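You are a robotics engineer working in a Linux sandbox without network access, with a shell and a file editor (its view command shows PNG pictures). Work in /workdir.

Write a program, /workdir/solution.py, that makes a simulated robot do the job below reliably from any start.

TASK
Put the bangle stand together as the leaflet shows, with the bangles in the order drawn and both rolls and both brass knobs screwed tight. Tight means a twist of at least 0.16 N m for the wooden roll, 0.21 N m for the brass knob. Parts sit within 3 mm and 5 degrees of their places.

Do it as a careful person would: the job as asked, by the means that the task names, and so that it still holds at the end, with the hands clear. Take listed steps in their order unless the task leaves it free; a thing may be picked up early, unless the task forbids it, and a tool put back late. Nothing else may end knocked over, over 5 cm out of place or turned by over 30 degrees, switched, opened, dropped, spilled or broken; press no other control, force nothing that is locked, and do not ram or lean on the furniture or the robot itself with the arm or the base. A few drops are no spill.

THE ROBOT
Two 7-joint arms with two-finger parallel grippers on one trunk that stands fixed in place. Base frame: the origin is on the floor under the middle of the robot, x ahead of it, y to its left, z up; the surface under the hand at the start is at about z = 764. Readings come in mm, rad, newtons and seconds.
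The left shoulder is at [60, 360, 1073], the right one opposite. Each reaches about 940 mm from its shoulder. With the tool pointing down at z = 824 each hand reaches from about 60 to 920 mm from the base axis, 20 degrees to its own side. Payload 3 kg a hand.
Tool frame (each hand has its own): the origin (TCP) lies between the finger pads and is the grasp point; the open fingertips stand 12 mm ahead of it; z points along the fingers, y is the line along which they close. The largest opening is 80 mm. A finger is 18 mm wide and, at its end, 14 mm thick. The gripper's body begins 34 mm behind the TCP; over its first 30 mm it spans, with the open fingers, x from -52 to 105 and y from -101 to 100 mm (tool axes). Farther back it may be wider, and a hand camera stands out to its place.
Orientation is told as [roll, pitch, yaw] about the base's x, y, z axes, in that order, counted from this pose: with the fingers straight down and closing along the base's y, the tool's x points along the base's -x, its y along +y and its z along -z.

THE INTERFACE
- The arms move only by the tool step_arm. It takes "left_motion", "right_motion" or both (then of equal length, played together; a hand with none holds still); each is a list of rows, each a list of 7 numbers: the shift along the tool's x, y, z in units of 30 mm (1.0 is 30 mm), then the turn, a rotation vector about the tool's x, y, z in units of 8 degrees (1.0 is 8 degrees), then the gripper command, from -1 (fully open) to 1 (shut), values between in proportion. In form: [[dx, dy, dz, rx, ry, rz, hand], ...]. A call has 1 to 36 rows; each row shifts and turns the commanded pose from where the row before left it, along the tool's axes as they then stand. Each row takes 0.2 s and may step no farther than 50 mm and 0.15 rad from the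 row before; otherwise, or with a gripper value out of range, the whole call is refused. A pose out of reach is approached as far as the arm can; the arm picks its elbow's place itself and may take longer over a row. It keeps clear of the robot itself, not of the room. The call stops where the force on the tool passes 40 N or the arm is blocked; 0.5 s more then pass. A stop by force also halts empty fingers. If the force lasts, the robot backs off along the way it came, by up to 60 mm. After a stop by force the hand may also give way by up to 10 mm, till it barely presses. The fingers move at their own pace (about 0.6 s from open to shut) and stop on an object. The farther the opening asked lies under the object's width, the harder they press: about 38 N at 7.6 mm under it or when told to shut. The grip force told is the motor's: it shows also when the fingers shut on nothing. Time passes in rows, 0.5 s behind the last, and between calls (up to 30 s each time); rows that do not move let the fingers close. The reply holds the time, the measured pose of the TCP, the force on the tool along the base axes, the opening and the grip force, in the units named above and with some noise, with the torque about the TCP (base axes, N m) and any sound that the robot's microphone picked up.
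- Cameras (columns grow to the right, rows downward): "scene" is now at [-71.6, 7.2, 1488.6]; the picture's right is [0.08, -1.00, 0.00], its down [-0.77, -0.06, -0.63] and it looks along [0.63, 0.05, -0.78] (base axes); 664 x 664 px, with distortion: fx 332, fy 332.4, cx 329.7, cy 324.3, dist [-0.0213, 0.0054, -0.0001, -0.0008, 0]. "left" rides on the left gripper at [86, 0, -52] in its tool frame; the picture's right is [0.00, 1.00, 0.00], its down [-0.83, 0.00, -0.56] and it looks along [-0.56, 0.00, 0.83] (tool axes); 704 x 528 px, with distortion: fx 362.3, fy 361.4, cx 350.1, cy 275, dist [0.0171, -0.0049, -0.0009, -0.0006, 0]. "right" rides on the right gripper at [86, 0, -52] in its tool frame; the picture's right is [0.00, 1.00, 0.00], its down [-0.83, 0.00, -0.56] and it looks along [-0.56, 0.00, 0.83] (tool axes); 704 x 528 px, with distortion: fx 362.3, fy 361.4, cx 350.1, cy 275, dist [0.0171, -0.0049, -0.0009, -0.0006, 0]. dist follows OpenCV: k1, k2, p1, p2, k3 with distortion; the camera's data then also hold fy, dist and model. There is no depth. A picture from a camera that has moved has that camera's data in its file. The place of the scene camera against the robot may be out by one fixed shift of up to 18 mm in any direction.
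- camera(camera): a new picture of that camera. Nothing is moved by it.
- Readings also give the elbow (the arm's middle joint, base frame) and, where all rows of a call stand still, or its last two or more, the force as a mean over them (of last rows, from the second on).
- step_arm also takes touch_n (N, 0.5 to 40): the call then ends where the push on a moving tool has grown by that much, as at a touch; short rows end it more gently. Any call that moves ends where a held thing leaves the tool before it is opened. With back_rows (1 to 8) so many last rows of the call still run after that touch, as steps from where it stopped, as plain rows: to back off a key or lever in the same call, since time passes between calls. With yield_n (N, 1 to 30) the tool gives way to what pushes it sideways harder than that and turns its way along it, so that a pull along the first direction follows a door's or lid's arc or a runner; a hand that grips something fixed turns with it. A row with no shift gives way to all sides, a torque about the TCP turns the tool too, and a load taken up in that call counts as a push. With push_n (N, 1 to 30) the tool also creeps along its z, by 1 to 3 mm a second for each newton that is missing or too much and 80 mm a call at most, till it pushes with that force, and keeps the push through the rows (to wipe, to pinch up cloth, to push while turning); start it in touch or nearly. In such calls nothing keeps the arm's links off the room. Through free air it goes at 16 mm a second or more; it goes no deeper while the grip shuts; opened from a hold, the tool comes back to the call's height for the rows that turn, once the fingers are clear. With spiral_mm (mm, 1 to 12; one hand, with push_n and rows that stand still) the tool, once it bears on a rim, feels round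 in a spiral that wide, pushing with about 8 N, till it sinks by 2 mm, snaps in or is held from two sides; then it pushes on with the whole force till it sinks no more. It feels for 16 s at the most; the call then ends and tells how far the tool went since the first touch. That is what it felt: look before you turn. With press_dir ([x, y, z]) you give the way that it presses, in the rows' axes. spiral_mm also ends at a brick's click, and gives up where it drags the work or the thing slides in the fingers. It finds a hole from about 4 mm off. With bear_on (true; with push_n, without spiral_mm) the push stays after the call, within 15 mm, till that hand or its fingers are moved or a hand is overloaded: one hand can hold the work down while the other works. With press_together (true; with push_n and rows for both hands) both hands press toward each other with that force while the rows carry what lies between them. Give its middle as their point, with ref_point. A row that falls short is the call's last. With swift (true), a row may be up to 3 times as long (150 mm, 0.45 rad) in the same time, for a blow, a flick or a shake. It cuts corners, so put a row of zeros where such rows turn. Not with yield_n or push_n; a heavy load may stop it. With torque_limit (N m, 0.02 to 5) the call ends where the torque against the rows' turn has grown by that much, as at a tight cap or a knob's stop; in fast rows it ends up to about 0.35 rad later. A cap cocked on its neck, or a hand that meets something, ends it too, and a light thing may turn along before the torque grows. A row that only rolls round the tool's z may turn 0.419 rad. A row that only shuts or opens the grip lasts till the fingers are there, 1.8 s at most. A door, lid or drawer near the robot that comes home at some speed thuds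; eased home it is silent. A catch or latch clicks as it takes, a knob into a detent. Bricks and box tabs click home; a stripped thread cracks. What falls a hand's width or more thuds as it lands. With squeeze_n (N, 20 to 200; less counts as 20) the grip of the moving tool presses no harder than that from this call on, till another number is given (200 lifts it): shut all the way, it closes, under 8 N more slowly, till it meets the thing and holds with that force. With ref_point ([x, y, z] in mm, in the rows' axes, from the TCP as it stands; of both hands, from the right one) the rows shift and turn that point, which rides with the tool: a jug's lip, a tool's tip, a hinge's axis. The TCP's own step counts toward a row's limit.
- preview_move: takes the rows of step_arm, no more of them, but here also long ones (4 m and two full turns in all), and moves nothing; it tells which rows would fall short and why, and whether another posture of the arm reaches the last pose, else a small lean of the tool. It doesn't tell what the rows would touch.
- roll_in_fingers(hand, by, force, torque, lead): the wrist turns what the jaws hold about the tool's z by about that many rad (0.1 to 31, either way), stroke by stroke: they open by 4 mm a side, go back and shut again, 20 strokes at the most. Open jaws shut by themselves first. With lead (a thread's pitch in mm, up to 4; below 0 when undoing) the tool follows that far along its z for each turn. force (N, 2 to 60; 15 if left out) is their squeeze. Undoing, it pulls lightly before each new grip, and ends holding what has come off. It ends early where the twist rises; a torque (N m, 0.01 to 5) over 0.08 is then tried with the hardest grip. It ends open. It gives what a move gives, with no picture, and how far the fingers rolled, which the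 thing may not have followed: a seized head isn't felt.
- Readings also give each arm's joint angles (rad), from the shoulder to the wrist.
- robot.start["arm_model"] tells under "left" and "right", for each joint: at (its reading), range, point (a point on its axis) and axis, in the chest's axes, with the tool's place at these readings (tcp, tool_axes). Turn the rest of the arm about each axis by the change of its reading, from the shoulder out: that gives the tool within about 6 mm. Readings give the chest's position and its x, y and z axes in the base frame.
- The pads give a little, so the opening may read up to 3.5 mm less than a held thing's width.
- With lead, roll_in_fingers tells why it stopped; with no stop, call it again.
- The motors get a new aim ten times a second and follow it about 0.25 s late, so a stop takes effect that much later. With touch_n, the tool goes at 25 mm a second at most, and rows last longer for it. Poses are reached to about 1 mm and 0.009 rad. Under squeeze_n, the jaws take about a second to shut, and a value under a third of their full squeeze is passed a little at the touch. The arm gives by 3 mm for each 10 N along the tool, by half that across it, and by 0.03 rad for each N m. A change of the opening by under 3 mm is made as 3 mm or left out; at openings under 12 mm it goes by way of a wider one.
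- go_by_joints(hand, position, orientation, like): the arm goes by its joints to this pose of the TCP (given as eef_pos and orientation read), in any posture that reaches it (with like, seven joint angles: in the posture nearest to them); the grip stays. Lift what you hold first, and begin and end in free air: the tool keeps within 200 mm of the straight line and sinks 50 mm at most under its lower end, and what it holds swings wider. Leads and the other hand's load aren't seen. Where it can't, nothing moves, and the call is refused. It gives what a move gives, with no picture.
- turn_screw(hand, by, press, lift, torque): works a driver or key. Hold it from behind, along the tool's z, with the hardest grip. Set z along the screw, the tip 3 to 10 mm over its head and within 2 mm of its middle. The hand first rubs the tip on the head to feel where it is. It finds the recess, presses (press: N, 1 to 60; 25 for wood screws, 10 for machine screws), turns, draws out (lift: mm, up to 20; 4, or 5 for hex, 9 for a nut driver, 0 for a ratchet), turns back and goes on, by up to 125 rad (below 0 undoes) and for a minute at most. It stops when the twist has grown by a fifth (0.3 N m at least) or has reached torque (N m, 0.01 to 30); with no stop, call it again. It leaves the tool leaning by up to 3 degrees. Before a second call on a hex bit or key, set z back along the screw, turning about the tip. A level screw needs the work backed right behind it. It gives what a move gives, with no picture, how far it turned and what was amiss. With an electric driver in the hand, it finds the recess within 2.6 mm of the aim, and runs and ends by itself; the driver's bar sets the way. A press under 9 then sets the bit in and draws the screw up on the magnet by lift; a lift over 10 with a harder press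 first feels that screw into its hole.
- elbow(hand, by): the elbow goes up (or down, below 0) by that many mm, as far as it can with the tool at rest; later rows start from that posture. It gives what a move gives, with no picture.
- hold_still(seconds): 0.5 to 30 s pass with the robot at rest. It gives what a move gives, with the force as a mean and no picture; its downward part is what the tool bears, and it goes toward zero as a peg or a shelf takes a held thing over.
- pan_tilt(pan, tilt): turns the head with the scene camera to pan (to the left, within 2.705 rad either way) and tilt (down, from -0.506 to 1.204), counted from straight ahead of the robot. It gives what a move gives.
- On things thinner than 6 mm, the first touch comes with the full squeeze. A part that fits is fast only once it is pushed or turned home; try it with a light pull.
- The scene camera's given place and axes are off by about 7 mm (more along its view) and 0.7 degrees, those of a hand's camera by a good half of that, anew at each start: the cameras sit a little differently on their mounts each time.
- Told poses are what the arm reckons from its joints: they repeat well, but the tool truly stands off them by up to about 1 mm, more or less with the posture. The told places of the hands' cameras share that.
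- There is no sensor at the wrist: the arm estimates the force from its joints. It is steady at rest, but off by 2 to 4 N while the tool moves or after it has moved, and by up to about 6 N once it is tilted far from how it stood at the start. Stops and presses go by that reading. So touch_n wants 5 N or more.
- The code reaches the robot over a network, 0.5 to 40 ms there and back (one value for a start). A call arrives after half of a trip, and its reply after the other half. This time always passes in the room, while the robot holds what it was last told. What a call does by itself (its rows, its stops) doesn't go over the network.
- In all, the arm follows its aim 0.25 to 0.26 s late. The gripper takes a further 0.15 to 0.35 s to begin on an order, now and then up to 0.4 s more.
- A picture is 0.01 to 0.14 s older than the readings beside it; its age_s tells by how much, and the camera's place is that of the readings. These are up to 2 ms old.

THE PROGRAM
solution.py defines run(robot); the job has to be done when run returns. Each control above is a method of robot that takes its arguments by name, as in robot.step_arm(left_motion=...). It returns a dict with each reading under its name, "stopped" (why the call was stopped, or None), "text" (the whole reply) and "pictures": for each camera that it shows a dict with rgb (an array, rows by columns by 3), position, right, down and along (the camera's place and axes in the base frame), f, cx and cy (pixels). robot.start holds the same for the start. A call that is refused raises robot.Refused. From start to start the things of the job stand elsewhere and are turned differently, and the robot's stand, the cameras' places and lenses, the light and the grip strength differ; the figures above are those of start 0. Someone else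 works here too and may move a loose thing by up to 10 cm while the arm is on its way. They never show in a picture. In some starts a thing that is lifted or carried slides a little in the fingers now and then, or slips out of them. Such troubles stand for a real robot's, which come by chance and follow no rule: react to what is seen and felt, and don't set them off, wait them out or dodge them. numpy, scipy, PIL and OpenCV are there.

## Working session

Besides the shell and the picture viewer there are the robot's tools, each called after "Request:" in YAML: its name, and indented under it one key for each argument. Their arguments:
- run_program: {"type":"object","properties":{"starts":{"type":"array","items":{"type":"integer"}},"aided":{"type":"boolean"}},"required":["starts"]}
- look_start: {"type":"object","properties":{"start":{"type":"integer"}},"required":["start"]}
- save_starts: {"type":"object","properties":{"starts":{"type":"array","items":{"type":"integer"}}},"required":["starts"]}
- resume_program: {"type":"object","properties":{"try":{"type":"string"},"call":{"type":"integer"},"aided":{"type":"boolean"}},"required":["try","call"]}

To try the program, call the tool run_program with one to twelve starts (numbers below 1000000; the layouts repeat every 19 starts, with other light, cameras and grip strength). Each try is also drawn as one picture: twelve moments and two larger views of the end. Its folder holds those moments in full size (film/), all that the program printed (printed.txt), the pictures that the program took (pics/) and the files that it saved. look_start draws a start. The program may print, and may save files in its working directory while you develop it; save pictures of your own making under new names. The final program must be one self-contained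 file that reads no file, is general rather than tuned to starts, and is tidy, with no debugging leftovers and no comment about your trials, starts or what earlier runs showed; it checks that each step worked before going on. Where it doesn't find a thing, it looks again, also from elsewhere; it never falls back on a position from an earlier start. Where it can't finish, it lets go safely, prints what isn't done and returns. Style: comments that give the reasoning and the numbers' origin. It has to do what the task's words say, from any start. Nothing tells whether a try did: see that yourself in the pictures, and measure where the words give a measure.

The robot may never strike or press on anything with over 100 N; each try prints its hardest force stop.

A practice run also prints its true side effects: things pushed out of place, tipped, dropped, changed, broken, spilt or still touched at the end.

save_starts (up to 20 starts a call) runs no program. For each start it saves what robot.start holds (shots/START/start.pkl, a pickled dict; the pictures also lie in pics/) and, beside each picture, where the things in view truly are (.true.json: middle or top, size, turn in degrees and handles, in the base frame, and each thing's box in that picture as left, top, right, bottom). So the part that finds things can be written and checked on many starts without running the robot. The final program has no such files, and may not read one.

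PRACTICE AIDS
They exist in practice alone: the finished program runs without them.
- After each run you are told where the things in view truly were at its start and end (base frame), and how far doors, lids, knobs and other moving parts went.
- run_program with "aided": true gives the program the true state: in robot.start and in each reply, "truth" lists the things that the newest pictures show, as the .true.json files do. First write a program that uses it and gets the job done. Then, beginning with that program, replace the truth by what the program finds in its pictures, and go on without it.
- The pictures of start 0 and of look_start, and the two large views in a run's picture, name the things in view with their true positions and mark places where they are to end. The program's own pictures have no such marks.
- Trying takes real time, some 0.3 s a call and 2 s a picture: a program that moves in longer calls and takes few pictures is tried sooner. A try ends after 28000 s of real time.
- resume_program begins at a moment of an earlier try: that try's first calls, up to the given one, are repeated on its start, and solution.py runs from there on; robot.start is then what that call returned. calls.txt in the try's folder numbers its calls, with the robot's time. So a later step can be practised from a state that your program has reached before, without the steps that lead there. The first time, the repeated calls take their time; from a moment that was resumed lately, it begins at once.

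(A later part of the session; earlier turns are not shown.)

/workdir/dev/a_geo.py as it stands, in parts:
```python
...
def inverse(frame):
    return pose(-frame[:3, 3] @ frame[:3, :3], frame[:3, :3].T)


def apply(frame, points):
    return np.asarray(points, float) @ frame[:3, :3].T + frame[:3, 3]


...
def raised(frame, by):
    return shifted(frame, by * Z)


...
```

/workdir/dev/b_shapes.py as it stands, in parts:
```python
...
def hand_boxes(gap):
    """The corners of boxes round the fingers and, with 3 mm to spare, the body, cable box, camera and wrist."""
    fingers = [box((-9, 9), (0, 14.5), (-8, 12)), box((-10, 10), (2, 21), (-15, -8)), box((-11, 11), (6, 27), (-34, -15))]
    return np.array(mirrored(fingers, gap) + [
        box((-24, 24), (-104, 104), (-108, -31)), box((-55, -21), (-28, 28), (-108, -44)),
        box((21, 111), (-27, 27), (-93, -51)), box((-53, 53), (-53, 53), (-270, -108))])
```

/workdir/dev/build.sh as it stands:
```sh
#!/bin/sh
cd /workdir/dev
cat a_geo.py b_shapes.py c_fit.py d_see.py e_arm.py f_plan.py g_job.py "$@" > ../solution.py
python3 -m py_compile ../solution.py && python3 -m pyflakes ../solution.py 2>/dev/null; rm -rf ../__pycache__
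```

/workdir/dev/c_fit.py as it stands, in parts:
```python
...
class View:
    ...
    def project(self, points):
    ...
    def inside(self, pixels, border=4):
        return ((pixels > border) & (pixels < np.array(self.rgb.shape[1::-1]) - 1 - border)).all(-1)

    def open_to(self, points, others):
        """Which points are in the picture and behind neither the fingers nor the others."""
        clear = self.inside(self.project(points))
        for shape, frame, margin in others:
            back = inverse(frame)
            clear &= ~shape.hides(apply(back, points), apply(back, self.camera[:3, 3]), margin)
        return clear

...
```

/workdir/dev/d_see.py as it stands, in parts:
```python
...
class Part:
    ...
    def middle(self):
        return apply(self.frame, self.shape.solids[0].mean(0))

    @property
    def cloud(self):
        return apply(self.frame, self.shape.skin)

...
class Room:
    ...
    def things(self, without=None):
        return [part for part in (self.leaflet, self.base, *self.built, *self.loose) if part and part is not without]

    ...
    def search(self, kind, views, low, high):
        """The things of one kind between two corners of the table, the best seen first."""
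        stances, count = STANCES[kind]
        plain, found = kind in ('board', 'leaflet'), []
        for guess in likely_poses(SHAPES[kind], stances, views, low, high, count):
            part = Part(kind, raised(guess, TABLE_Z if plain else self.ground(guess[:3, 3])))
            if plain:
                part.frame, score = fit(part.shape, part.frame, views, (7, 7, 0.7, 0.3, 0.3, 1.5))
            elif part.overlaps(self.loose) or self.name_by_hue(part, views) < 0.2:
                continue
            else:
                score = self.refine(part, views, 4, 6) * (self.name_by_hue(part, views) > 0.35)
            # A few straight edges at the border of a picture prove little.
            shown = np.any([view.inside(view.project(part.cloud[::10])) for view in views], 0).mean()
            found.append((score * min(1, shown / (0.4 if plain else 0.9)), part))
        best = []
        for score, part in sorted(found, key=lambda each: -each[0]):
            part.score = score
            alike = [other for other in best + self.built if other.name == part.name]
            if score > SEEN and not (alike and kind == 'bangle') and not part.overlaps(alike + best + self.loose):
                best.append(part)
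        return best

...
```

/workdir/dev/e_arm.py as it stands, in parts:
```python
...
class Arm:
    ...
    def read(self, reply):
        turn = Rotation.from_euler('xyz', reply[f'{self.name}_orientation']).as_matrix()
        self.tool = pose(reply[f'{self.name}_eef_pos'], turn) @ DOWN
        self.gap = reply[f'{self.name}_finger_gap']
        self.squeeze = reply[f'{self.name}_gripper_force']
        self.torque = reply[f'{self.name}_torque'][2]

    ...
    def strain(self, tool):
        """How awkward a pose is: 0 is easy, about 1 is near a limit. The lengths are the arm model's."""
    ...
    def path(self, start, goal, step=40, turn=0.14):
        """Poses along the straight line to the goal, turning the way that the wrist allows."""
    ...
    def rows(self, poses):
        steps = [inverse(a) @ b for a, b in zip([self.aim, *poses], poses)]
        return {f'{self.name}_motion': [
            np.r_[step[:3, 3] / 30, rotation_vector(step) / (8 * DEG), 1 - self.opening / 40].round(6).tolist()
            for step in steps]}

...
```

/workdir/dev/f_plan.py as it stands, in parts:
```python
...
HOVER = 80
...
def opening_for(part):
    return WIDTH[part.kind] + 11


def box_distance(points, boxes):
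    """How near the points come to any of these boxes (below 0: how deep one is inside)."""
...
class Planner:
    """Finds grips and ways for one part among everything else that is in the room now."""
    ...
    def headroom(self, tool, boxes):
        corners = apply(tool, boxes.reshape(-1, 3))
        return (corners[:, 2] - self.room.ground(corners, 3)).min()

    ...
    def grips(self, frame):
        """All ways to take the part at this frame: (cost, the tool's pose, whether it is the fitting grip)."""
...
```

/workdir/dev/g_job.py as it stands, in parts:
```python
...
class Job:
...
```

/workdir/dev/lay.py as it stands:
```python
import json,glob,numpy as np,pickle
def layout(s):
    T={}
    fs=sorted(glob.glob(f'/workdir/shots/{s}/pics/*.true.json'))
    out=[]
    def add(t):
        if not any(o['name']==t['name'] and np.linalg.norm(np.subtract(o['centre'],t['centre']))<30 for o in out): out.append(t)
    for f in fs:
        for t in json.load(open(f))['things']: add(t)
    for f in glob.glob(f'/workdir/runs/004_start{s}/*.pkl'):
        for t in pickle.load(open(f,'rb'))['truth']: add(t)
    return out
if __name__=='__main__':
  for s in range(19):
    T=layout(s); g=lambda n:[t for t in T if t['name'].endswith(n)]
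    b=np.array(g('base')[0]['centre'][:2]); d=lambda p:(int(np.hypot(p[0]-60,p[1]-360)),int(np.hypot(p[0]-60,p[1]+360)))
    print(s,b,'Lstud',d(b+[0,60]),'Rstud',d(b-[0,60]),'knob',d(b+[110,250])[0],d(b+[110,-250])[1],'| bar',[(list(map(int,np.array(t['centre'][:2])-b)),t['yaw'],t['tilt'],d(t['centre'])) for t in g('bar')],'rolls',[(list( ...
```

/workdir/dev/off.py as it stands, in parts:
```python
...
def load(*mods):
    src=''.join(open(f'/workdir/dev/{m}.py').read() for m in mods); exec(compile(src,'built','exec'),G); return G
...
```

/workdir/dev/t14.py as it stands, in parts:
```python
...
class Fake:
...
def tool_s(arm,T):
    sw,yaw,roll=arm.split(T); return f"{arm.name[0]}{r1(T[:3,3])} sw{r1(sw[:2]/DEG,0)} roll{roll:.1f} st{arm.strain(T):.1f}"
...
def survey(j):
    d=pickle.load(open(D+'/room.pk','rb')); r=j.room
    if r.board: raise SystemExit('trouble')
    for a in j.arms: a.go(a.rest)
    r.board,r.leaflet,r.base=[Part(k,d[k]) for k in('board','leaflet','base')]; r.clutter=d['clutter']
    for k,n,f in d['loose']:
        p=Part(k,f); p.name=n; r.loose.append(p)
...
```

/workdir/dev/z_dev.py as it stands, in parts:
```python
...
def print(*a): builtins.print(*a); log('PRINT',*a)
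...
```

View /workdir/v/m.png

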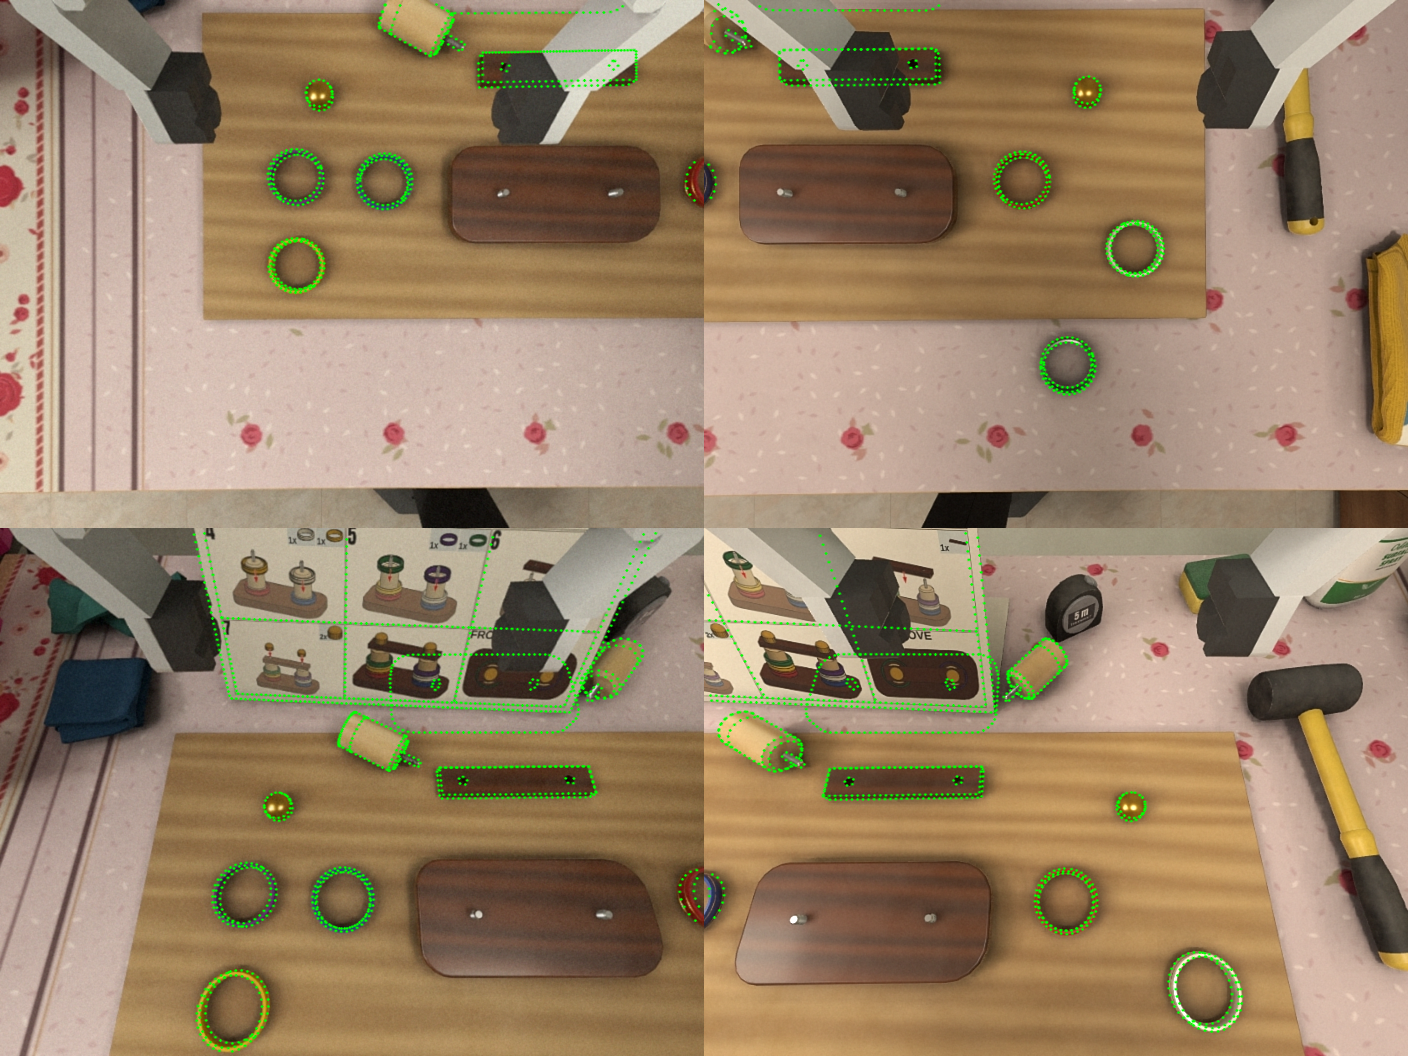

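```bash
cd /workdir/dev; python3 - <<'EOF'
import re
s=open('d_see.py').read()
s=s.replace("""        return apply(self.frame, self.shape.solids[0].mean(0))
""","""        body = self.shape.solids[0]
        return apply(self.frame, (body.min(0) + body.max(0)) / 2)
""")
s=s.replace("""        plain, found = kind in ('board', 'leaflet'), []
""","""        plain, found = kind in ('board', 'leaflet'), []
        leaflet = [self.leaflet.occluder] if self.leaflet and not plain else []
""")
s=s.replace("""            # A few straight edges at the border of a picture prove little.
            shown = np.any([view.inside(view.project(part.cloud[::10])) for view in views], 0).mean()
""","""            # A few straight edges at the border of a picture or of the leaflet prove little.
            shown = np.any([view.open_to(part.cloud[::10], leaflet) for view in views], 0).mean()
""")
open('d_see.py','w').write(s)
EOF
export OMP_NUM_THREADS=1 OPENBLAS_NUM_THREADS=1; (python3 t13.py 0 4 > /tmp/a.txt 2>&1 &  python3 t13.py 4 8 > /tmp/b.txt 2>&1; wait); cut -c1-60 /tmp/a.txt /tmp/b.txt; python3 -c "
import pickle,glob
for f in sorted(glob.glob('../runs/009_*/room.pk')):
    d=pickle.load(open(f,'rb')); print(f,d['base'][:3,3].round(),d['board'][:3,3].round(),d['leaflet'][:3,3].round(),len(d['loose']))
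"; timeout 400 python3 t14.py 0 1
```

```text
start100 yellow 0.59 h2.0 0.6,0 | bar 0.72 h0.5 0.6,-2 | blu
start101 red 0.72 h2.0 0.2,0 | bar 0.78 h0.7 0.5,-1 | yellow
start103 yellow 0.64 h1.9 1.2,0 | bar 0.83 h0.8 0.2,-1 | blu
start110 yellow 0.51 h1.8 1.1,-0 | bar 0.85 h0.7 0.7,-1 | bl
_start95 yellow 0.71 h1.6 0.5,0 | bar 0.78 h0.8 0.5,-1 | blu
_start96 yellow 0.65 h1.8 0.8,-0 | bar 0.79 h1.0 0.3,-0 | bl
_start97 yellow 0.70 h2.0 0.9,0 | bar 0.79 h0.8 0.4,-1 | blu
_start98 yellow 0.74 h1.5 0.9,-0 | bar 0.81 h0.8 0.5,-1 | bl
../runs/009_start100/room.pk [645.  22. 772.] [679.  22. 763.] [888. 135. 764.] 11
../runs/009_start101/room.pk [595.  18. 773.] [630.  20. 762.] [852. 152. 765.] 11
../runs/009_start103/room.pk [695. -82. 772.] [730. -81. 762.] [942.  -6. 764.] 11
../runs/009_start110/room.pk [544. -30. 772.] [579. -30. 762.] [794.  64. 762.] 11
../runs/009_start95/room.pk [593.  70. 773.] [628.  70. 761.] [848. 196. 763.] 11
../runs/009_start96/room.pk [544.  21. 773.] [579.  21. 763.] [767. 110. 763.] 11
../runs/009_start97/room.pk [595. -30. 772.] [630. -30. 763.] [848.  85. 765.] 11
../runs/009_start98/room.pk [544.  20. 772.] [579.  19. 764.] [795. 131. 764.] 11
/workdir/runs/009_start100
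  take roll [825.0, 169.0, 794.0] L90 l[818.0, 156.0, 794.0] sw[39.0, -22.0] roll-0.1 st0.4 cpu5
    set [465.0, 172.0, 797.0] L0 l[465.0, 172.0, 808.0] sw[-45.0, -0.0] roll-1.2 st0.2
  take roll [465.0, 172.0, 797.0] L0 l[465.0, 172.0, 824.0] sw[0.0, 0.0] roll-0.4 st0.0 cpu7
  take bar [783.0, 14.0, 778.0] L0 l[783.0, 44.0, 788.0] sw[0.0, -0.0] roll-0.4 st0.8 cpu8
    set [544.0, -143.0, 779.0] L0 l[544.0, -113.0, 784.0] sw[0.0, 0.0] roll-0.0 st0.0
  take knob [754.0, -228.0, 784.0] L0 r[754.0, -228.0, 788.0] sw[-0.0, -0.0] roll-1.0 st0.0 cpu10
    set [769.0, -218.0, 784.0] L0 r[769.0, -218.0, 785.0] sw[0.0, -0.0] roll-1.0 st0.0
  take knob [769.0, -218.0, 784.0] L0 r[769.0, -218.0, 789.0] sw[-0.0, 0.0] roll-1.0 st0.0 cpu12
    set [769.0, -218.0, 784.0] L0 r[769.0, -218.0, 785.0] sw[0.0, -0.0] roll-1.0 st0.0
  take knob [769.0, -218.0, 784.0] L0 r[769.0, -218.0, 789.0] sw[-0.0, 0.0] roll-1.0 st0.0 cpu14
    set [769.0, -218.0, 784.0] L0 r[769.0, -218.0, 785.0] sw[0.0, -0.0] roll-1.0 st0.0
  take knob [769.0, -218.0, 784.0] L0 r[769.0, -218.0, 789.0] sw[-0.0, 0.0] roll-1.0 st0.0 cpu16
    set [769.0, -218.0, 784.0] L0 r[769.0, -218.0, 785.0] sw[0.0, -0.0] roll-1.0 st0.0
  take knob [769.0, -218.0, 784.0] L0 r[769.0, -218.0, 789.0] sw[-0.0, 0.0] roll-1.0 st0.0 cpu18
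    set [769.0, -218.0, 784.0] L0 r[769.0, -218.0, 785.0] sw[0.0, -0.0] roll-1.0 st0.0
  take knob [769.0, -218.0, 784.0] L0 r[769.0, -218.0, 789.0] sw[-0.0, 0.0] roll-1.0 st0.0 cpu19
    set [769.0, -218.0, 784.0] L0 r[769.0, -218.0, 785.0] sw[0.0, -0.0] roll-1.0 st0.0
Trying again, as the roll does not get nearer to its seat.
trouble
calls 106 rows 528 cpu 20
```

```bash
cd /workdir/dev; export OMP_NUM_THREADS=1 OPENBLAS_NUM_THREADS=1; (python3 t14.py 1 4 > /tmp/a.txt 2>&1 &  python3 t14.py 4 8 > /tmp/b.txt 2>&1; wait); cat /tmp/a.txt /tmp/b.txt | sed 's/\.0\b//g' | cut -c1-110 | grep -v -e bangle -e knob; python3 lay.py | cut -c1-200
```

```text
/workdir/runs/009_start101
  take roll [765, 34, 793] L90 l[768, 32, 793] sw[-0, -0] roll0.5 st0.6 cpu6
    set [495, 196, 794] L90 l[495, 193, 790] sw[-0, -0] roll-0.4 st0
  take roll [495, 196, 794] L90 l[495, 181, 794] sw[45, -0] roll0.5 st0 cpu10
    set [720, 80, 806] L0 l[720, 80, 817] sw[-45, -0] roll-1.3 st0
  take roll [720, 80, 806] L0 l[720, 80, 833] sw[0, -0] roll-0.4 st0 cpu11
  take roll [698, -15, 792] L90 r[697, -13, 792] sw[-0, -0] roll0.7 st0 cpu17
    set [722, -142, 794] L90 r[722, -139, 790] sw[0, 0] roll0.7 st0
  take roll [722, -142, 794] L90 r[719, -127, 794] sw[-43, -12] roll-0.2 st0 cpu22
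    set [734, -40, 806] L0 r[734, -40, 817] sw[45, 0] roll1.2 st0
  take roll [734, -40, 806] L0 r[734, -40, 833] sw[0, 0] roll0.3 st0.1 cpu23
    set [720, 65, 784] L0 l[720, 65, 784] sw[0, -0] roll0.2 st0
    set [720, 65, 784] L0 l[720, 65, 784] sw[0, -0] roll0.2 st0
    set [720, 65, 784] L0 l[720, 65, 784] sw[0, -0] roll0.2 st0
    set [720, 65, 784] L0 l[720, 65, 785] sw[0, -0] roll0.2 st0
    set [720, 65, 784] L0 l[720, 65, 785] sw[0, -0] roll0.2 st0
    set [720, 65, 784] L0 l[720, 65, 785] sw[0, -0] roll0.2 st0
    set [720, 65, 784] L0 l[720, 65, 785] sw[0, -0] roll0.2 st0
Trying again, as the bar does not get nearer to its seat.
trouble
calls 236 rows 1229 cpu 53
/workdir/runs/009_start103
  take roll [798, 113, 793] L90 l[799, 110, 793] sw[-13, -8] roll-0.1 st0.1 cpu5
    set [594, 95, 794] L90 l[594, 92, 790] sw[-15, 0] roll-0.6 st0
  take roll [594, 95, 794] L90 l[594, 80, 794] sw[45, -0] roll0.5 st0 cpu9
    set [595, -231, 806] L0 l[595, -231, 817] sw[-45, -0] roll-0.6 st0.1
  take roll [867, -212, 794] L90 r[868, -215, 798] sw[5, -14] roll1 st0.5 cpu16
    set [594, 95, 794] L90 r[595, 92, 794] sw[-0, 0] roll0.1 st0
  take roll [594, 95, 794] L90 r[594, 80, 794] sw[30, -0] roll0.6 st0 cpu20
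    set [594, 84, 806] L0 r[594, 84, 817] sw[-42, -42] roll-0.4 st0
  take roll [594, 84, 806] L0 r[594, 84, 833] sw[0, -0] roll0.9 st0 cpu21
  take roll [595, -231, 806] L0 r[595, -231, 833] sw[-0, -0] roll-1 st0 cpu22
    set [595, -216, 780] L0 l[595, -216, 784] sw[0, 0] roll-0.2 st0.8
  take bar [865, -83, 778] L0 r[850, -141, 789] sw[14, -4] roll0.5 st1 cpu29
    set [595, -261, 779] L0 r[595, -321, 786] sw[15, 0] roll1 st0
  take bar [595, -261, 779] L0 r[595, -261, 788] sw[-0, -0] roll0.6 st0 cpu30
calls 225 rows 1373 cpu 32
/workdir/runs/009_start110
  take roll [624, 99, 794] L90 l[639, 100, 794] sw[-3, 30] roll-2.2 st0.5 cpu3
    set [684, 106, 806] L0 l[684, 106, 817] sw[52, -30] roll0.3 st0
  take roll [684, 106, 806] L0 l[684, 106, 833] sw[-0, 0] roll-0.9 st0 cpu4
  take bar [714, -75, 778] L0 l[711, -15, 789] sw[-15, -1] roll-0.5 st0 cpu6
    set [684, -89, 779] L0 l[684, -29, 786] sw[-15, 0] roll-0.5 st0
  take bar [684, -89, 779] L0 r[684, -89, 788] sw[0, 0] roll0.4 st0 cpu8
    set [684, -89, 779] L0 r[684, -89, 784] sw[0, -0] roll0.4 st0
  take bar [684, -89, 779] L0 r[684, -89, 788] sw[-0, 0] roll0.4 st0 cpu10
    set [684, -89, 779] L0 r[684, -89, 784] sw[0, -0] roll0.4 st0
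  take bar [684, -89, 779] L0 r[684, -89, 788] sw[-0, 0] roll0.4 st0 cpu12
    set [684, -89, 779] L0 r[684, -89, 784] sw[0, -0] roll0.4 st0
  take bar [684, -89, 779] L0 r[684, -89, 788] sw[-0, 0] roll0.4 st0 cpu14
    set [684, -89, 779] L0 r[684, -89, 784] sw[0, -0] roll0.4 st0
  take bar [684, -89, 779] L0 r[684, -89, 788] sw[-0, 0] roll0.4 st0 cpu16
    set [684, -89, 779] L0 r[684, -89, 784] sw[0, -0] roll0.4 st0
  take bar [684, -89, 779] L0 r[684, -89, 788] sw[-0, 0] roll0.4 st0 cpu17
    set [684, -89, 779] L0 r[684, -89, 784] sw[0, -0] roll0.4 st0
Trying again, as the roll does not get nearer to its seat.
trouble
calls 102 rows 532 cpu 18
/workdir/runs/009_start95
  take roll [735, 258, 794] L90 l[732, 259, 794] sw[-0, -0] roll0.7 st0 cpu7
    set [712, 225, 794] L90 l[714, 227, 790] sw[-0, -0] roll-1.1 st0
  take roll [712, 225, 794] L90 l[720, 238, 794] sw[-26, 15] roll-1.7 st0.2 cpu11
    set [493, 235, 806] L0 l[493, 235, 817] sw[-0, 60] roll0.7 st0
  take roll [493, 235, 806] L0 l[493, 235, 833] sw[-0, 0] roll1.1 st0 cpu12
  take roll [759, -104, 794] L90 l[744, -107, 794] sw[9, -44] roll-0.9 st0.2 cpu14
    set [763, 235, 806] L0 l[763, 235, 817] sw[-45, 0] roll-1.5 st0.1
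  take roll [763, 235, 806] L0 l[763, 235, 833] sw[0, 0] roll-0.6 st0 cpu15
  take bar [713, 70, 779] L0 l[713, 70, 788] sw[0, -0] roll-0.4 st0 cpu20
calls 194 rows 1168 cpu 22
/workdir/runs/009_start96
  take roll [678, 167, 794] L90 l[669, 156, 794] sw[35, -29] roll-0.3 st0 cpu4
    set [669, 111, 806] L0 l[669, 111, 817] sw[-45, 0] roll-1.3 st0
  take roll [669, 111, 806] L0 l[669, 111, 833] sw[-0, 0] roll-0.4 st0 cpu6
  take roll [715, -165, 793] L90 r[722, -178, 793] sw[40, 21] roll-1.2 st0.1 cpu8
    set [684, -129, 806] L0 r[684, -129, 817] sw[43, 12] roll1.6 st0.1
  take roll [684, -129, 806] L0 r[684, -129, 833] sw[0, -0] roll0.7 st0 cpu9
  take bar [678, 1, 778] L0 r[678, 1, 788] sw[0, -0] roll-0.5 st0 cpu14
calls 182 rows 1147 cpu 16
/workdir/runs/009_start97
  take roll [784, 80, 793] L90 l[759, 69, 793] sw[18, -41] roll-0.9 st0.1 cpu4
    set [766, 90, 806] L0 l[766, 90, 829] sw[-43, -12] roll-0.9 st0
  take roll [766, 90, 806] L0 l[766, 90, 833] sw[-0, -0] roll-0.2 st0.2 cpu5
  take roll [776, -243, 790] L90 r[764, -252, 790] sw[19, -23] roll0 st0.1 cpu7
    set [510, -255, 806] L0 r[510, -255, 817] sw[-52, 30] roll-0.9 st0
  take roll [510, -255, 806] L0 r[510, -255, 833] sw[0, 0] roll0 st0 cpu8
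  take bar [720, -66, 777] L0 r[720, -66, 788] sw[0, -0] roll0.1 st0 cpu12
calls 182 rows 1174 cpu 14
/workdir/runs/009_start98
  take roll [720, 246, 794] L90 l[722, 243, 794] sw[-13, -7] roll-0.3 st0 cpu6
    set [444, 196, 794] L90 l[444, 193, 790] sw[-15, 0] roll-0.7 st0.1
  take roll [444, 196, 794] L90 l[444, 181, 794] sw[45, 0] roll0.5 st0 cpu11
    set [669, 154, 806] L0 l[669, 154, 817] sw[-39, 22] roll-1.9 st0.3
  take roll [669, 154, 806] L0 l[669, 154, 833] sw[-0, 0] roll-1 st0 cpu12
  take roll [653, -146, 806] L0 r[653, -146, 833] sw[-0, 0] roll-1.1 st0 cpu13
  take bar [692, -11, 777] L0 l[692, -11, 788] sw[0, -0] roll-0.6 st0 cpu17
calls 185 rows 1116 cpu 20
0 [595.  70.] Lstud (582, 725) Rstud (639, 650) knob 646 669 | bar [([120, 0], -90.0, 0, (716, 783))] rolls [([131, 190], 176.0, 673), ([155, -176], -174.0, 735)] leaf [([351, 116], -96.0)]
1 [545.  20.] Lstud (560, 654) Rstud (628, 581) knob 601 609 | bar [([134, -21], 47.0, 0, (716, 715))] rolls [([127, 136], -130.0, 645), ([176, -196], -62.0, 686)] leaf [([319, 89], -90.0)]
2 [595. -30.] Lstud (628, 662) Rstud (699, 599) knob 660 649 | bar [([124, -36], -105.0, 0, (784, 721))] rolls [([177, 105], 157.0, 766), ([170, -219], 133.0, 713)] leaf [([348, 122], -86.0)]
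3 [545.  20.] Lstud (560, 654) Rstud (628, 581) knob 601 609 | bar [([148, -30], 71.0, 0, (733, 723))] rolls [([182, 216], -61.0, 678), ([110, -165], -90.0, 632)] leaf [([347, 111], -91.0)]
4 [545. -30.] Lstud (586, 622) Rstud (661, 555) knob 611 600 | bar [([162, -79], -112.0, 0, (799, 693))] rolls [([185, 205], 146.0, 695), ([194, -225], -118.0, 687)] leaf [([329, 82], -89.0)]
5 [645.  20.] Lstud (648, 732) Rstud (708, 666) knob 700 707 | bar [([138, -8], -90.0, 0, (802, 813))] rolls [([175, 137], -30.0, 786), ([276, -141], -131.0, 893)] leaf [([340, 109], -93.0)]
6 [595.  20.] Lstud (603, 692) Rstud (668, 623) knob 651 657 | bar [([190, 184], 84.0, 0, (741, 918))] rolls [([179, 6], -41.0, 788), ([98, -25], 116.0, 725)] leaf [([354, 129], -92.0)]
7 [594. -73.] Lstud (651, 636) Rstud (726, 580) knob 669 645 | bar [([143, -31], 49.0, 0, (820, 723))] rolls [([115, 122], -141.0, 719), ([175, -186], -13.0, 716)] leaf [([334, 92], -88.0)]
8 [695. -80.] Lstud (740, 720) Rstud (808, 672) knob 768 745 | bar [([171, -2], 75.0, 0, (919, 852))] rolls [([110, 184], -149.0, 787), ([177, -143], -161.0, 823)] leaf [([345, 74], -90.0)]
9 [645.  20.] Lstud (648, 732) Rstud (708, 666) knob 700 707 | bar [([120, 0], -90.0, 0, (782, 800))] rolls [([181, 164], 74.0, 785), ([181, -41], -106.0, 837)] leaf [([325, 80], -90.0)]
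10 [693. -26.] Lstud (712, 745) Rstud (774, 689) knob 755 747 | bar [([120, 3], -89.0, 0, (844, 824))] rolls [([179, 42], 146.0, 881), ([102, 178], 152.0, 763)] leaf [([348, 114], -93.0)]
11 [692. -28.] Lstud (712, 743) Rstud (774, 688) knob 754 746 | bar [([120, 2], -89.0, 0, (845, 822))] rolls [([188, 137], -33.0, 857), ([153, -160], -122.0, 803)] leaf [([366, 120], -83.0)]
12 [595. -30.] Lstud (628, 662) Rstud (699, 599) knob 660 649 | bar [([168, -14], 112.0, 0, (810, 770))] rolls [([180, 218], 39.0, 735), ([117, -195], -125.0, 665)] leaf []
13 [ 532. -134.] Lstud (641, 551) Rstud (727, 500) knob 631 582 | bar [([182, 34], -96.0, 0, (799, 703))] rolls [([119, 179], 158.0, 669), ([177, -221], 98.0, 649)] leaf [([338, 120], -94.0)]
14 [595.  20.] Lstud (603, 692) Rstud (668, 623) knob 651 657 | bar [([171, 174], 86.0, 0, (725, 897))] rolls [([128, -9], 167.0, 749), ([184, -123], -61.0, 763)] leaf []
15 [545. -30.] Lstud (586, 622) Rstud (661, 555) knob 611 600 | bar [([169, -46], 92.0, 0, (786, 713))] rolls [([92, 129], 2.0, 633), ([307, -186], -172.0, 804)] leaf [([346, 87], -94.0)]
16 [545. -30.] Lstud (586, 622) Rstud (661, 555) knob 611 600 | bar [([142, 1], 45.0, 0, (737, 709))] rolls [([174, 120], -79.0, 712), ([155, -152], -32.0, 664)] leaf [([362, 102], -83.0)]
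17 [645. -80.] Lstud (697, 676) Rstud (769, 625) knob 720 695 | bar [([167, -40], 112.0, 0, (892, 789))] rolls [([112, 115], -68.0, 769), ([152, -187], 11.0, 742)] leaf []
18 [545.  20.] Lstud (560, 654) Rstud (628, 581) knob 601 609 | bar [([151, -32], 60.0, 0, (736, 724))] rolls [([110, 165], -90.0, 620), ([173, -214], -46.0, 678)] leaf [([352, 110], -84.0)]
```

```bash
cd /workdir/dev; cat > /tmp/d3.py <<'EOF'
import sys; sys.path.insert(0,'/workdir/dev'); A=sys.argv[1:]; sys.argv=['',0,0]
exec(open('/workdir/dev/t14.py').read())
import collections
D='/workdir/runs/009_start'+A[0]; j=Job(Fake()); j.survey(); r=j.room
p=min([p for p in r.loose if p.kind==A[1]],key=lambda p:np.linalg.norm(p.middle[:2]-np.float64(A[2:4]))); print(p.middle,p.frame[:3,2].round(2),p.frame[:3,1].round(2))
pl=Planner(r,p); rows=[]
names=['f','f','f2','f2','f3','f3','body','cable','cam','wrist']
for c,t,f in pl.grips(p.frame):
    boxes=hand_boxes(opening_for(p)); st=min((max(a.strain(t),a.strain(raised(t,HOVER))),a.name[0],a.strain(t)) for a in j.arms)
    ds={}
    for n,cl in [('clutter',r.clutter)]+[(o.name,o.cloud) for o in r.things(p)]:
        for k,b in enumerate(boxes):
            d=min(box_distance(apply(inverse(raised(t,u)),cl),b[None]) for u in (0,12,28,50))
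            if d<3: ds[n+':'+names[k]]=min(round(float(d)),ds.get(n+':'+names[k],9))
    rows.append((min(list(ds.values())+[25,pl.headroom(t,boxes)]),st,tool_s(j.arms[st[1]=='r'],t),ds,pl.headroom(t,boxes).round()))
rows.sort(key=lambda x:-x[0]); print(len(rows))
for x in rows[:6]: print(x[2:],np.round(x[1][0],1))
print('reachable')
for x in [x for x in rows if x[1][2]<9][:8]: print(x[2:],np.round(x[1][0],1))
EOF
export OMP_NUM_THREADS=1 OPENBLAS_NUM_THREADS=1; python3 /tmp/d3.py 100 roll 922 -120; python3 /tmp/d3.py 110 roll 852 -216;  python3 /tmp/d3.py 101 bar 785 204; python3 - <<'EOF'
import cv2,numpy as np
ims=[cv2.imread(f'/tmp/cl_{s}.png')[:400] for s in ('100','110','101','103')]
cv2.imwrite('/workdir/v/m.png',np.vstack([np.hstack(ims[:2]),np.hstack(ims[2:])]))
EOF
```

```text
[ 929.82565507 -125.81823479  783.97388811] [-0.76  0.65  0.  ] [-0.65 -0.76 -0.  ]
66
('l[928.0, -124.0, 784.0] sw[0.0, 0.0] roll0.6 stinf', {'clutter:body': -21, 'leaflet:body': -21, 'leaflet:cam': 2, 'leaflet:wrist': -5}, np.float64(8.0)) inf
('l[909.0, -108.0, 784.0] sw[10.0, 11.0] roll0.6 stinf', {'clutter:body': -13, 'clutter:wrist': -4, 'leaflet:f': 3, 'leaflet:f2': 1, 'leaflet:f3': -2, 'leaflet:body': -21, 'leaflet:wrist': -5}, np.float64(6.0)) inf
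('l[909.0, -108.0, 784.0] sw[10.0, 11.0] roll-2.5 stinf', {'clutter:body': -13, 'clutter:cam': -11, 'clutter:wrist': -4, 'leaflet:f': 3, 'leaflet:f2': 1, 'leaflet:f3': -2, 'leaflet:body': -21, 'leaflet:cable': 1, 'leaflet:wrist': -5}, np.float64(6.0)) inf
('l[928.0, -124.0, 784.0] sw[0.0, 0.0] roll-2.5 stinf', {'clutter:body': -21, 'clutter:cam': -4, 'leaflet:body': -21, 'leaflet:cable': -1, 'leaflet:wrist': -5}, np.float64(8.0)) inf
('l[909.0, -108.0, 784.0] sw[19.0, 23.0] roll0.7 stinf', {'clutter:body': -23, 'clutter:cable': -1, 'clutter:wrist': -12, 'leaflet:f': 2, 'leaflet:body': -5, 'leaflet:wrist': -2}, np.float64(5.0)) inf
('l[928.0, -124.0, 784.0] sw[19.0, 23.0] roll0.7 stinf', {'clutter:body': -20, 'clutter:cable': -12, 'clutter:wrist': -23}, np.float64(5.0)) inf
reachable
[ 850.3664413  -204.29483039  784.27866489] [ 0.14 -0.99  0.  ] [ 0.99  0.14 -0.  ]
66
('r[851.0, -207.0, 789.0] sw[2.0, -15.0] roll0.7 st0.2', {'clutter:f2': 3, 'clutter:f3': 1, 'clutter:body': -16, 'clutter:cable': -4, 'leaflet:cable': 1, 'leaflet:wrist': 1}, np.float64(2.0)) 0.2
('r[854.0, -231.0, 789.0] sw[2.0, -15.0] roll0.8 st0.2', {'clutter:f3': 3, 'clutter:body': -18}, np.float64(2.0)) 0.2
('r[852.0, -219.0, 789.0] sw[2.0, -15.0] roll0.7 st0.2', {'clutter:body': -18, 'clutter:cable': 1}, np.float64(2.0)) 0.2
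('l[854.0, -231.0, 784.0] sw[59.0, 8.0] roll0.9 stinf', {'clutter:f2': 0, 'clutter:f3': -1, 'clutter:body': -18}, np.float64(-5.0)) inf
('l[854.0, -231.0, 784.0] sw[45.0, 6.0] roll0.7 stinf', {'clutter:f2': 0, 'clutter:f3': -1, 'clutter:body': -21}, np.float64(5.0)) inf
('r[854.0, -231.0, 789.0] sw[2.0, -15.0] roll-2.4 st0.9', {'clutter:f3': 3, 'clutter:body': -18, 'leaflet:cam': -21}, np.float64(2.0)) 0.9
reachable
('r[851.0, -207.0, 789.0] sw[2.0, -15.0] roll0.7 st0.2', {'clutter:f2': 3, 'clutter:f3': 1, 'clutter:body': -16, 'clutter:cable': -4, 'leaflet:cable': 1, 'leaflet:wrist': 1}, np.float64(2.0)) 0.2
('r[854.0, -231.0, 789.0] sw[2.0, -15.0] roll0.8 st0.2', {'clutter:f3': 3, 'clutter:body': -18}, np.float64(2.0)) 0.2
('r[852.0, -219.0, 789.0] sw[2.0, -15.0] roll0.7 st0.2', {'clutter:body': -18, 'clutter:cable': 1}, np.float64(2.0)) 0.2
('r[854.0, -231.0, 789.0] sw[2.0, -15.0] roll-2.4 st0.9', {'clutter:f3': 3, 'clutter:body': -18, 'leaflet:cam': -21}, np.float64(2.0)) 0.9
('r[852.0, -219.0, 789.0] sw[2.0, -15.0] roll-2.4 st0.9', {'clutter:body': -18, 'leaflet:cam': -21}, np.float64(2.0)) 0.9
('r[851.0, -207.0, 789.0] sw[2.0, -15.0] roll-2.4 st0.9', {'clutter:f2': 3, 'clutter:f3': 1, 'clutter:body': -16, 'leaflet:cam': -21, 'leaflet:wrist': 1}, np.float64(2.0)) 0.9
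[785.02452491 203.83186942 778.42806642] [-0. -0.  1.] [0.11 0.99 0.  ]
50
('l[779.0, 144.0, 789.0] sw[15.0, -2.0] roll-0.3 st0.3', {'leaflet:body': -2}, np.float64(2.0)) 0.3
('l[782.0, 174.0, 789.0] sw[15.0, -2.0] roll2.8 stinf', {'leaflet:body': -3, 'roll:cam': -2}, np.float64(2.0)) inf
('l[782.0, 174.0, 789.0] sw[15.0, -2.0] roll-0.3 st0.2', {'leaflet:body': -3}, np.float64(2.0)) 0.2
('l[779.0, 144.0, 789.0] sw[15.0, -2.0] roll2.9 stinf', {'leaflet:body': -2, 'roll:cam': -3}, np.float64(2.0)) inf
('l[779.0, 144.0, 788.0] sw[0.0, -0.0] roll2.5 st1.0', {'leaflet:body': -3}, np.float64(2.0)) 1.0
('l[779.0, 144.0, 788.0] sw[0.0, -0.0] roll-0.6 st0.1', {'leaflet:body': -3}, np.float64(2.0)) 0.1
reachable
('l[779.0, 144.0, 789.0] sw[15.0, -2.0] roll-0.3 st0.3', {'leaflet:body': -2}, np.float64(2.0)) 0.3
('l[782.0, 174.0, 789.0] sw[15.0, -2.0] roll-0.3 st0.2', {'leaflet:body': -3}, np.float64(2.0)) 0.2
('l[779.0, 144.0, 788.0] sw[0.0, -0.0] roll2.5 st1.0', {'leaflet:body': -3}, np.float64(2.0)) 1.0
('l[779.0, 144.0, 788.0] sw[0.0, -0.0] roll-0.6 st0.1', {'leaflet:body': -3}, np.float64(2.0)) 0.1
('l[782.0, 174.0, 788.0] sw[0.0, -0.0] roll2.5 st0.9', {'leaflet:body': -4}, np.float64(2.0)) 0.9
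('l[782.0, 174.0, 788.0] sw[0.0, -0.0] roll-0.6 st0.1', {'leaflet:body': -4}, np.float64(2.0)) 0.1
('l[779.0, 144.0, 789.0] sw[-15.0, 2.0] roll2.2 st0.6', {'leaflet:body': -4}, np.float64(2.0)) 0.6
('l[779.0, 144.0, 789.0] sw[-15.0, 2.0] roll-0.9 st0.1', {'leaflet:body': -4}, np.float64(2.0)) 0.1
```

View /workdir/v/m.png

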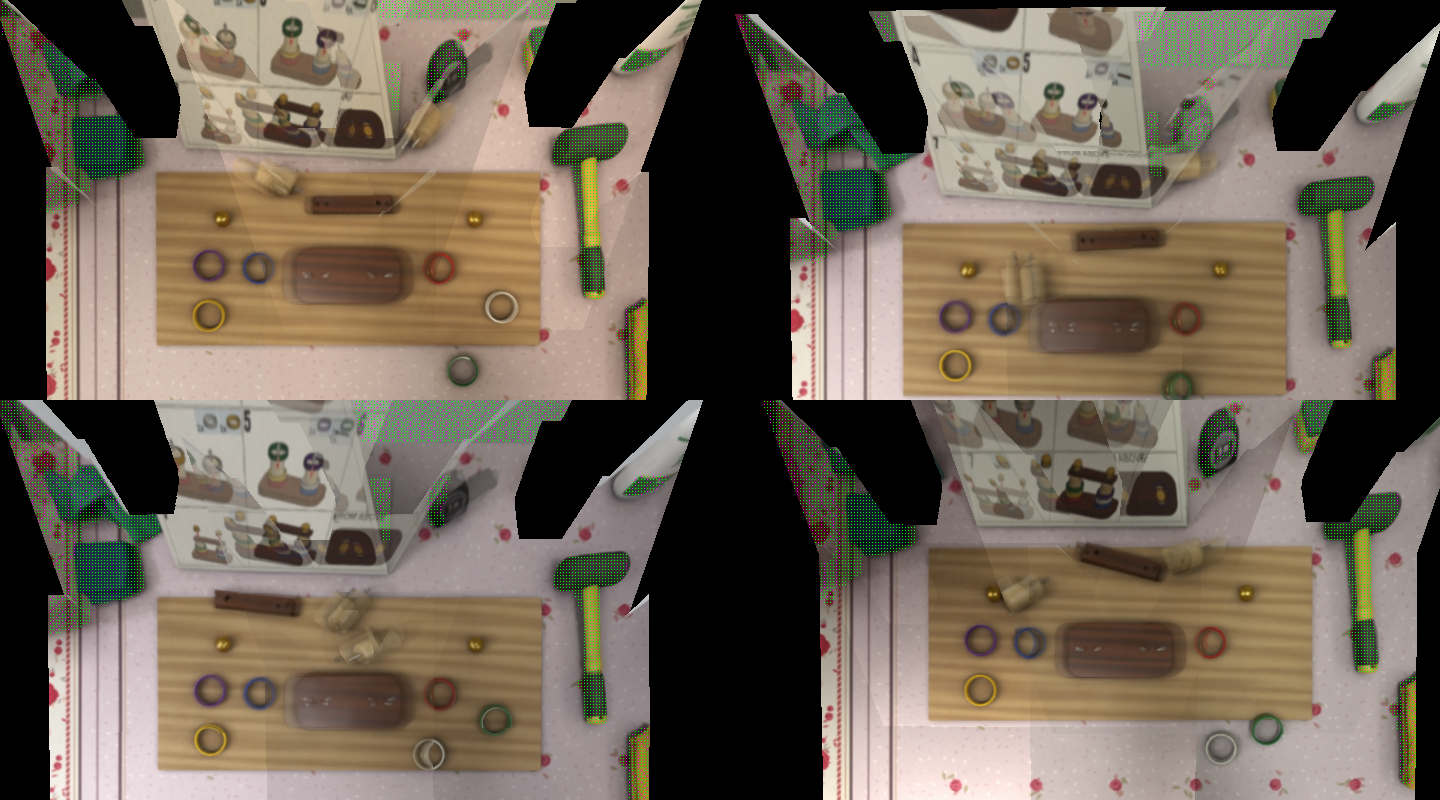

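```bash
cd /workdir/dev; ./build.sh z_dev.py
```

```text
(no output)
```

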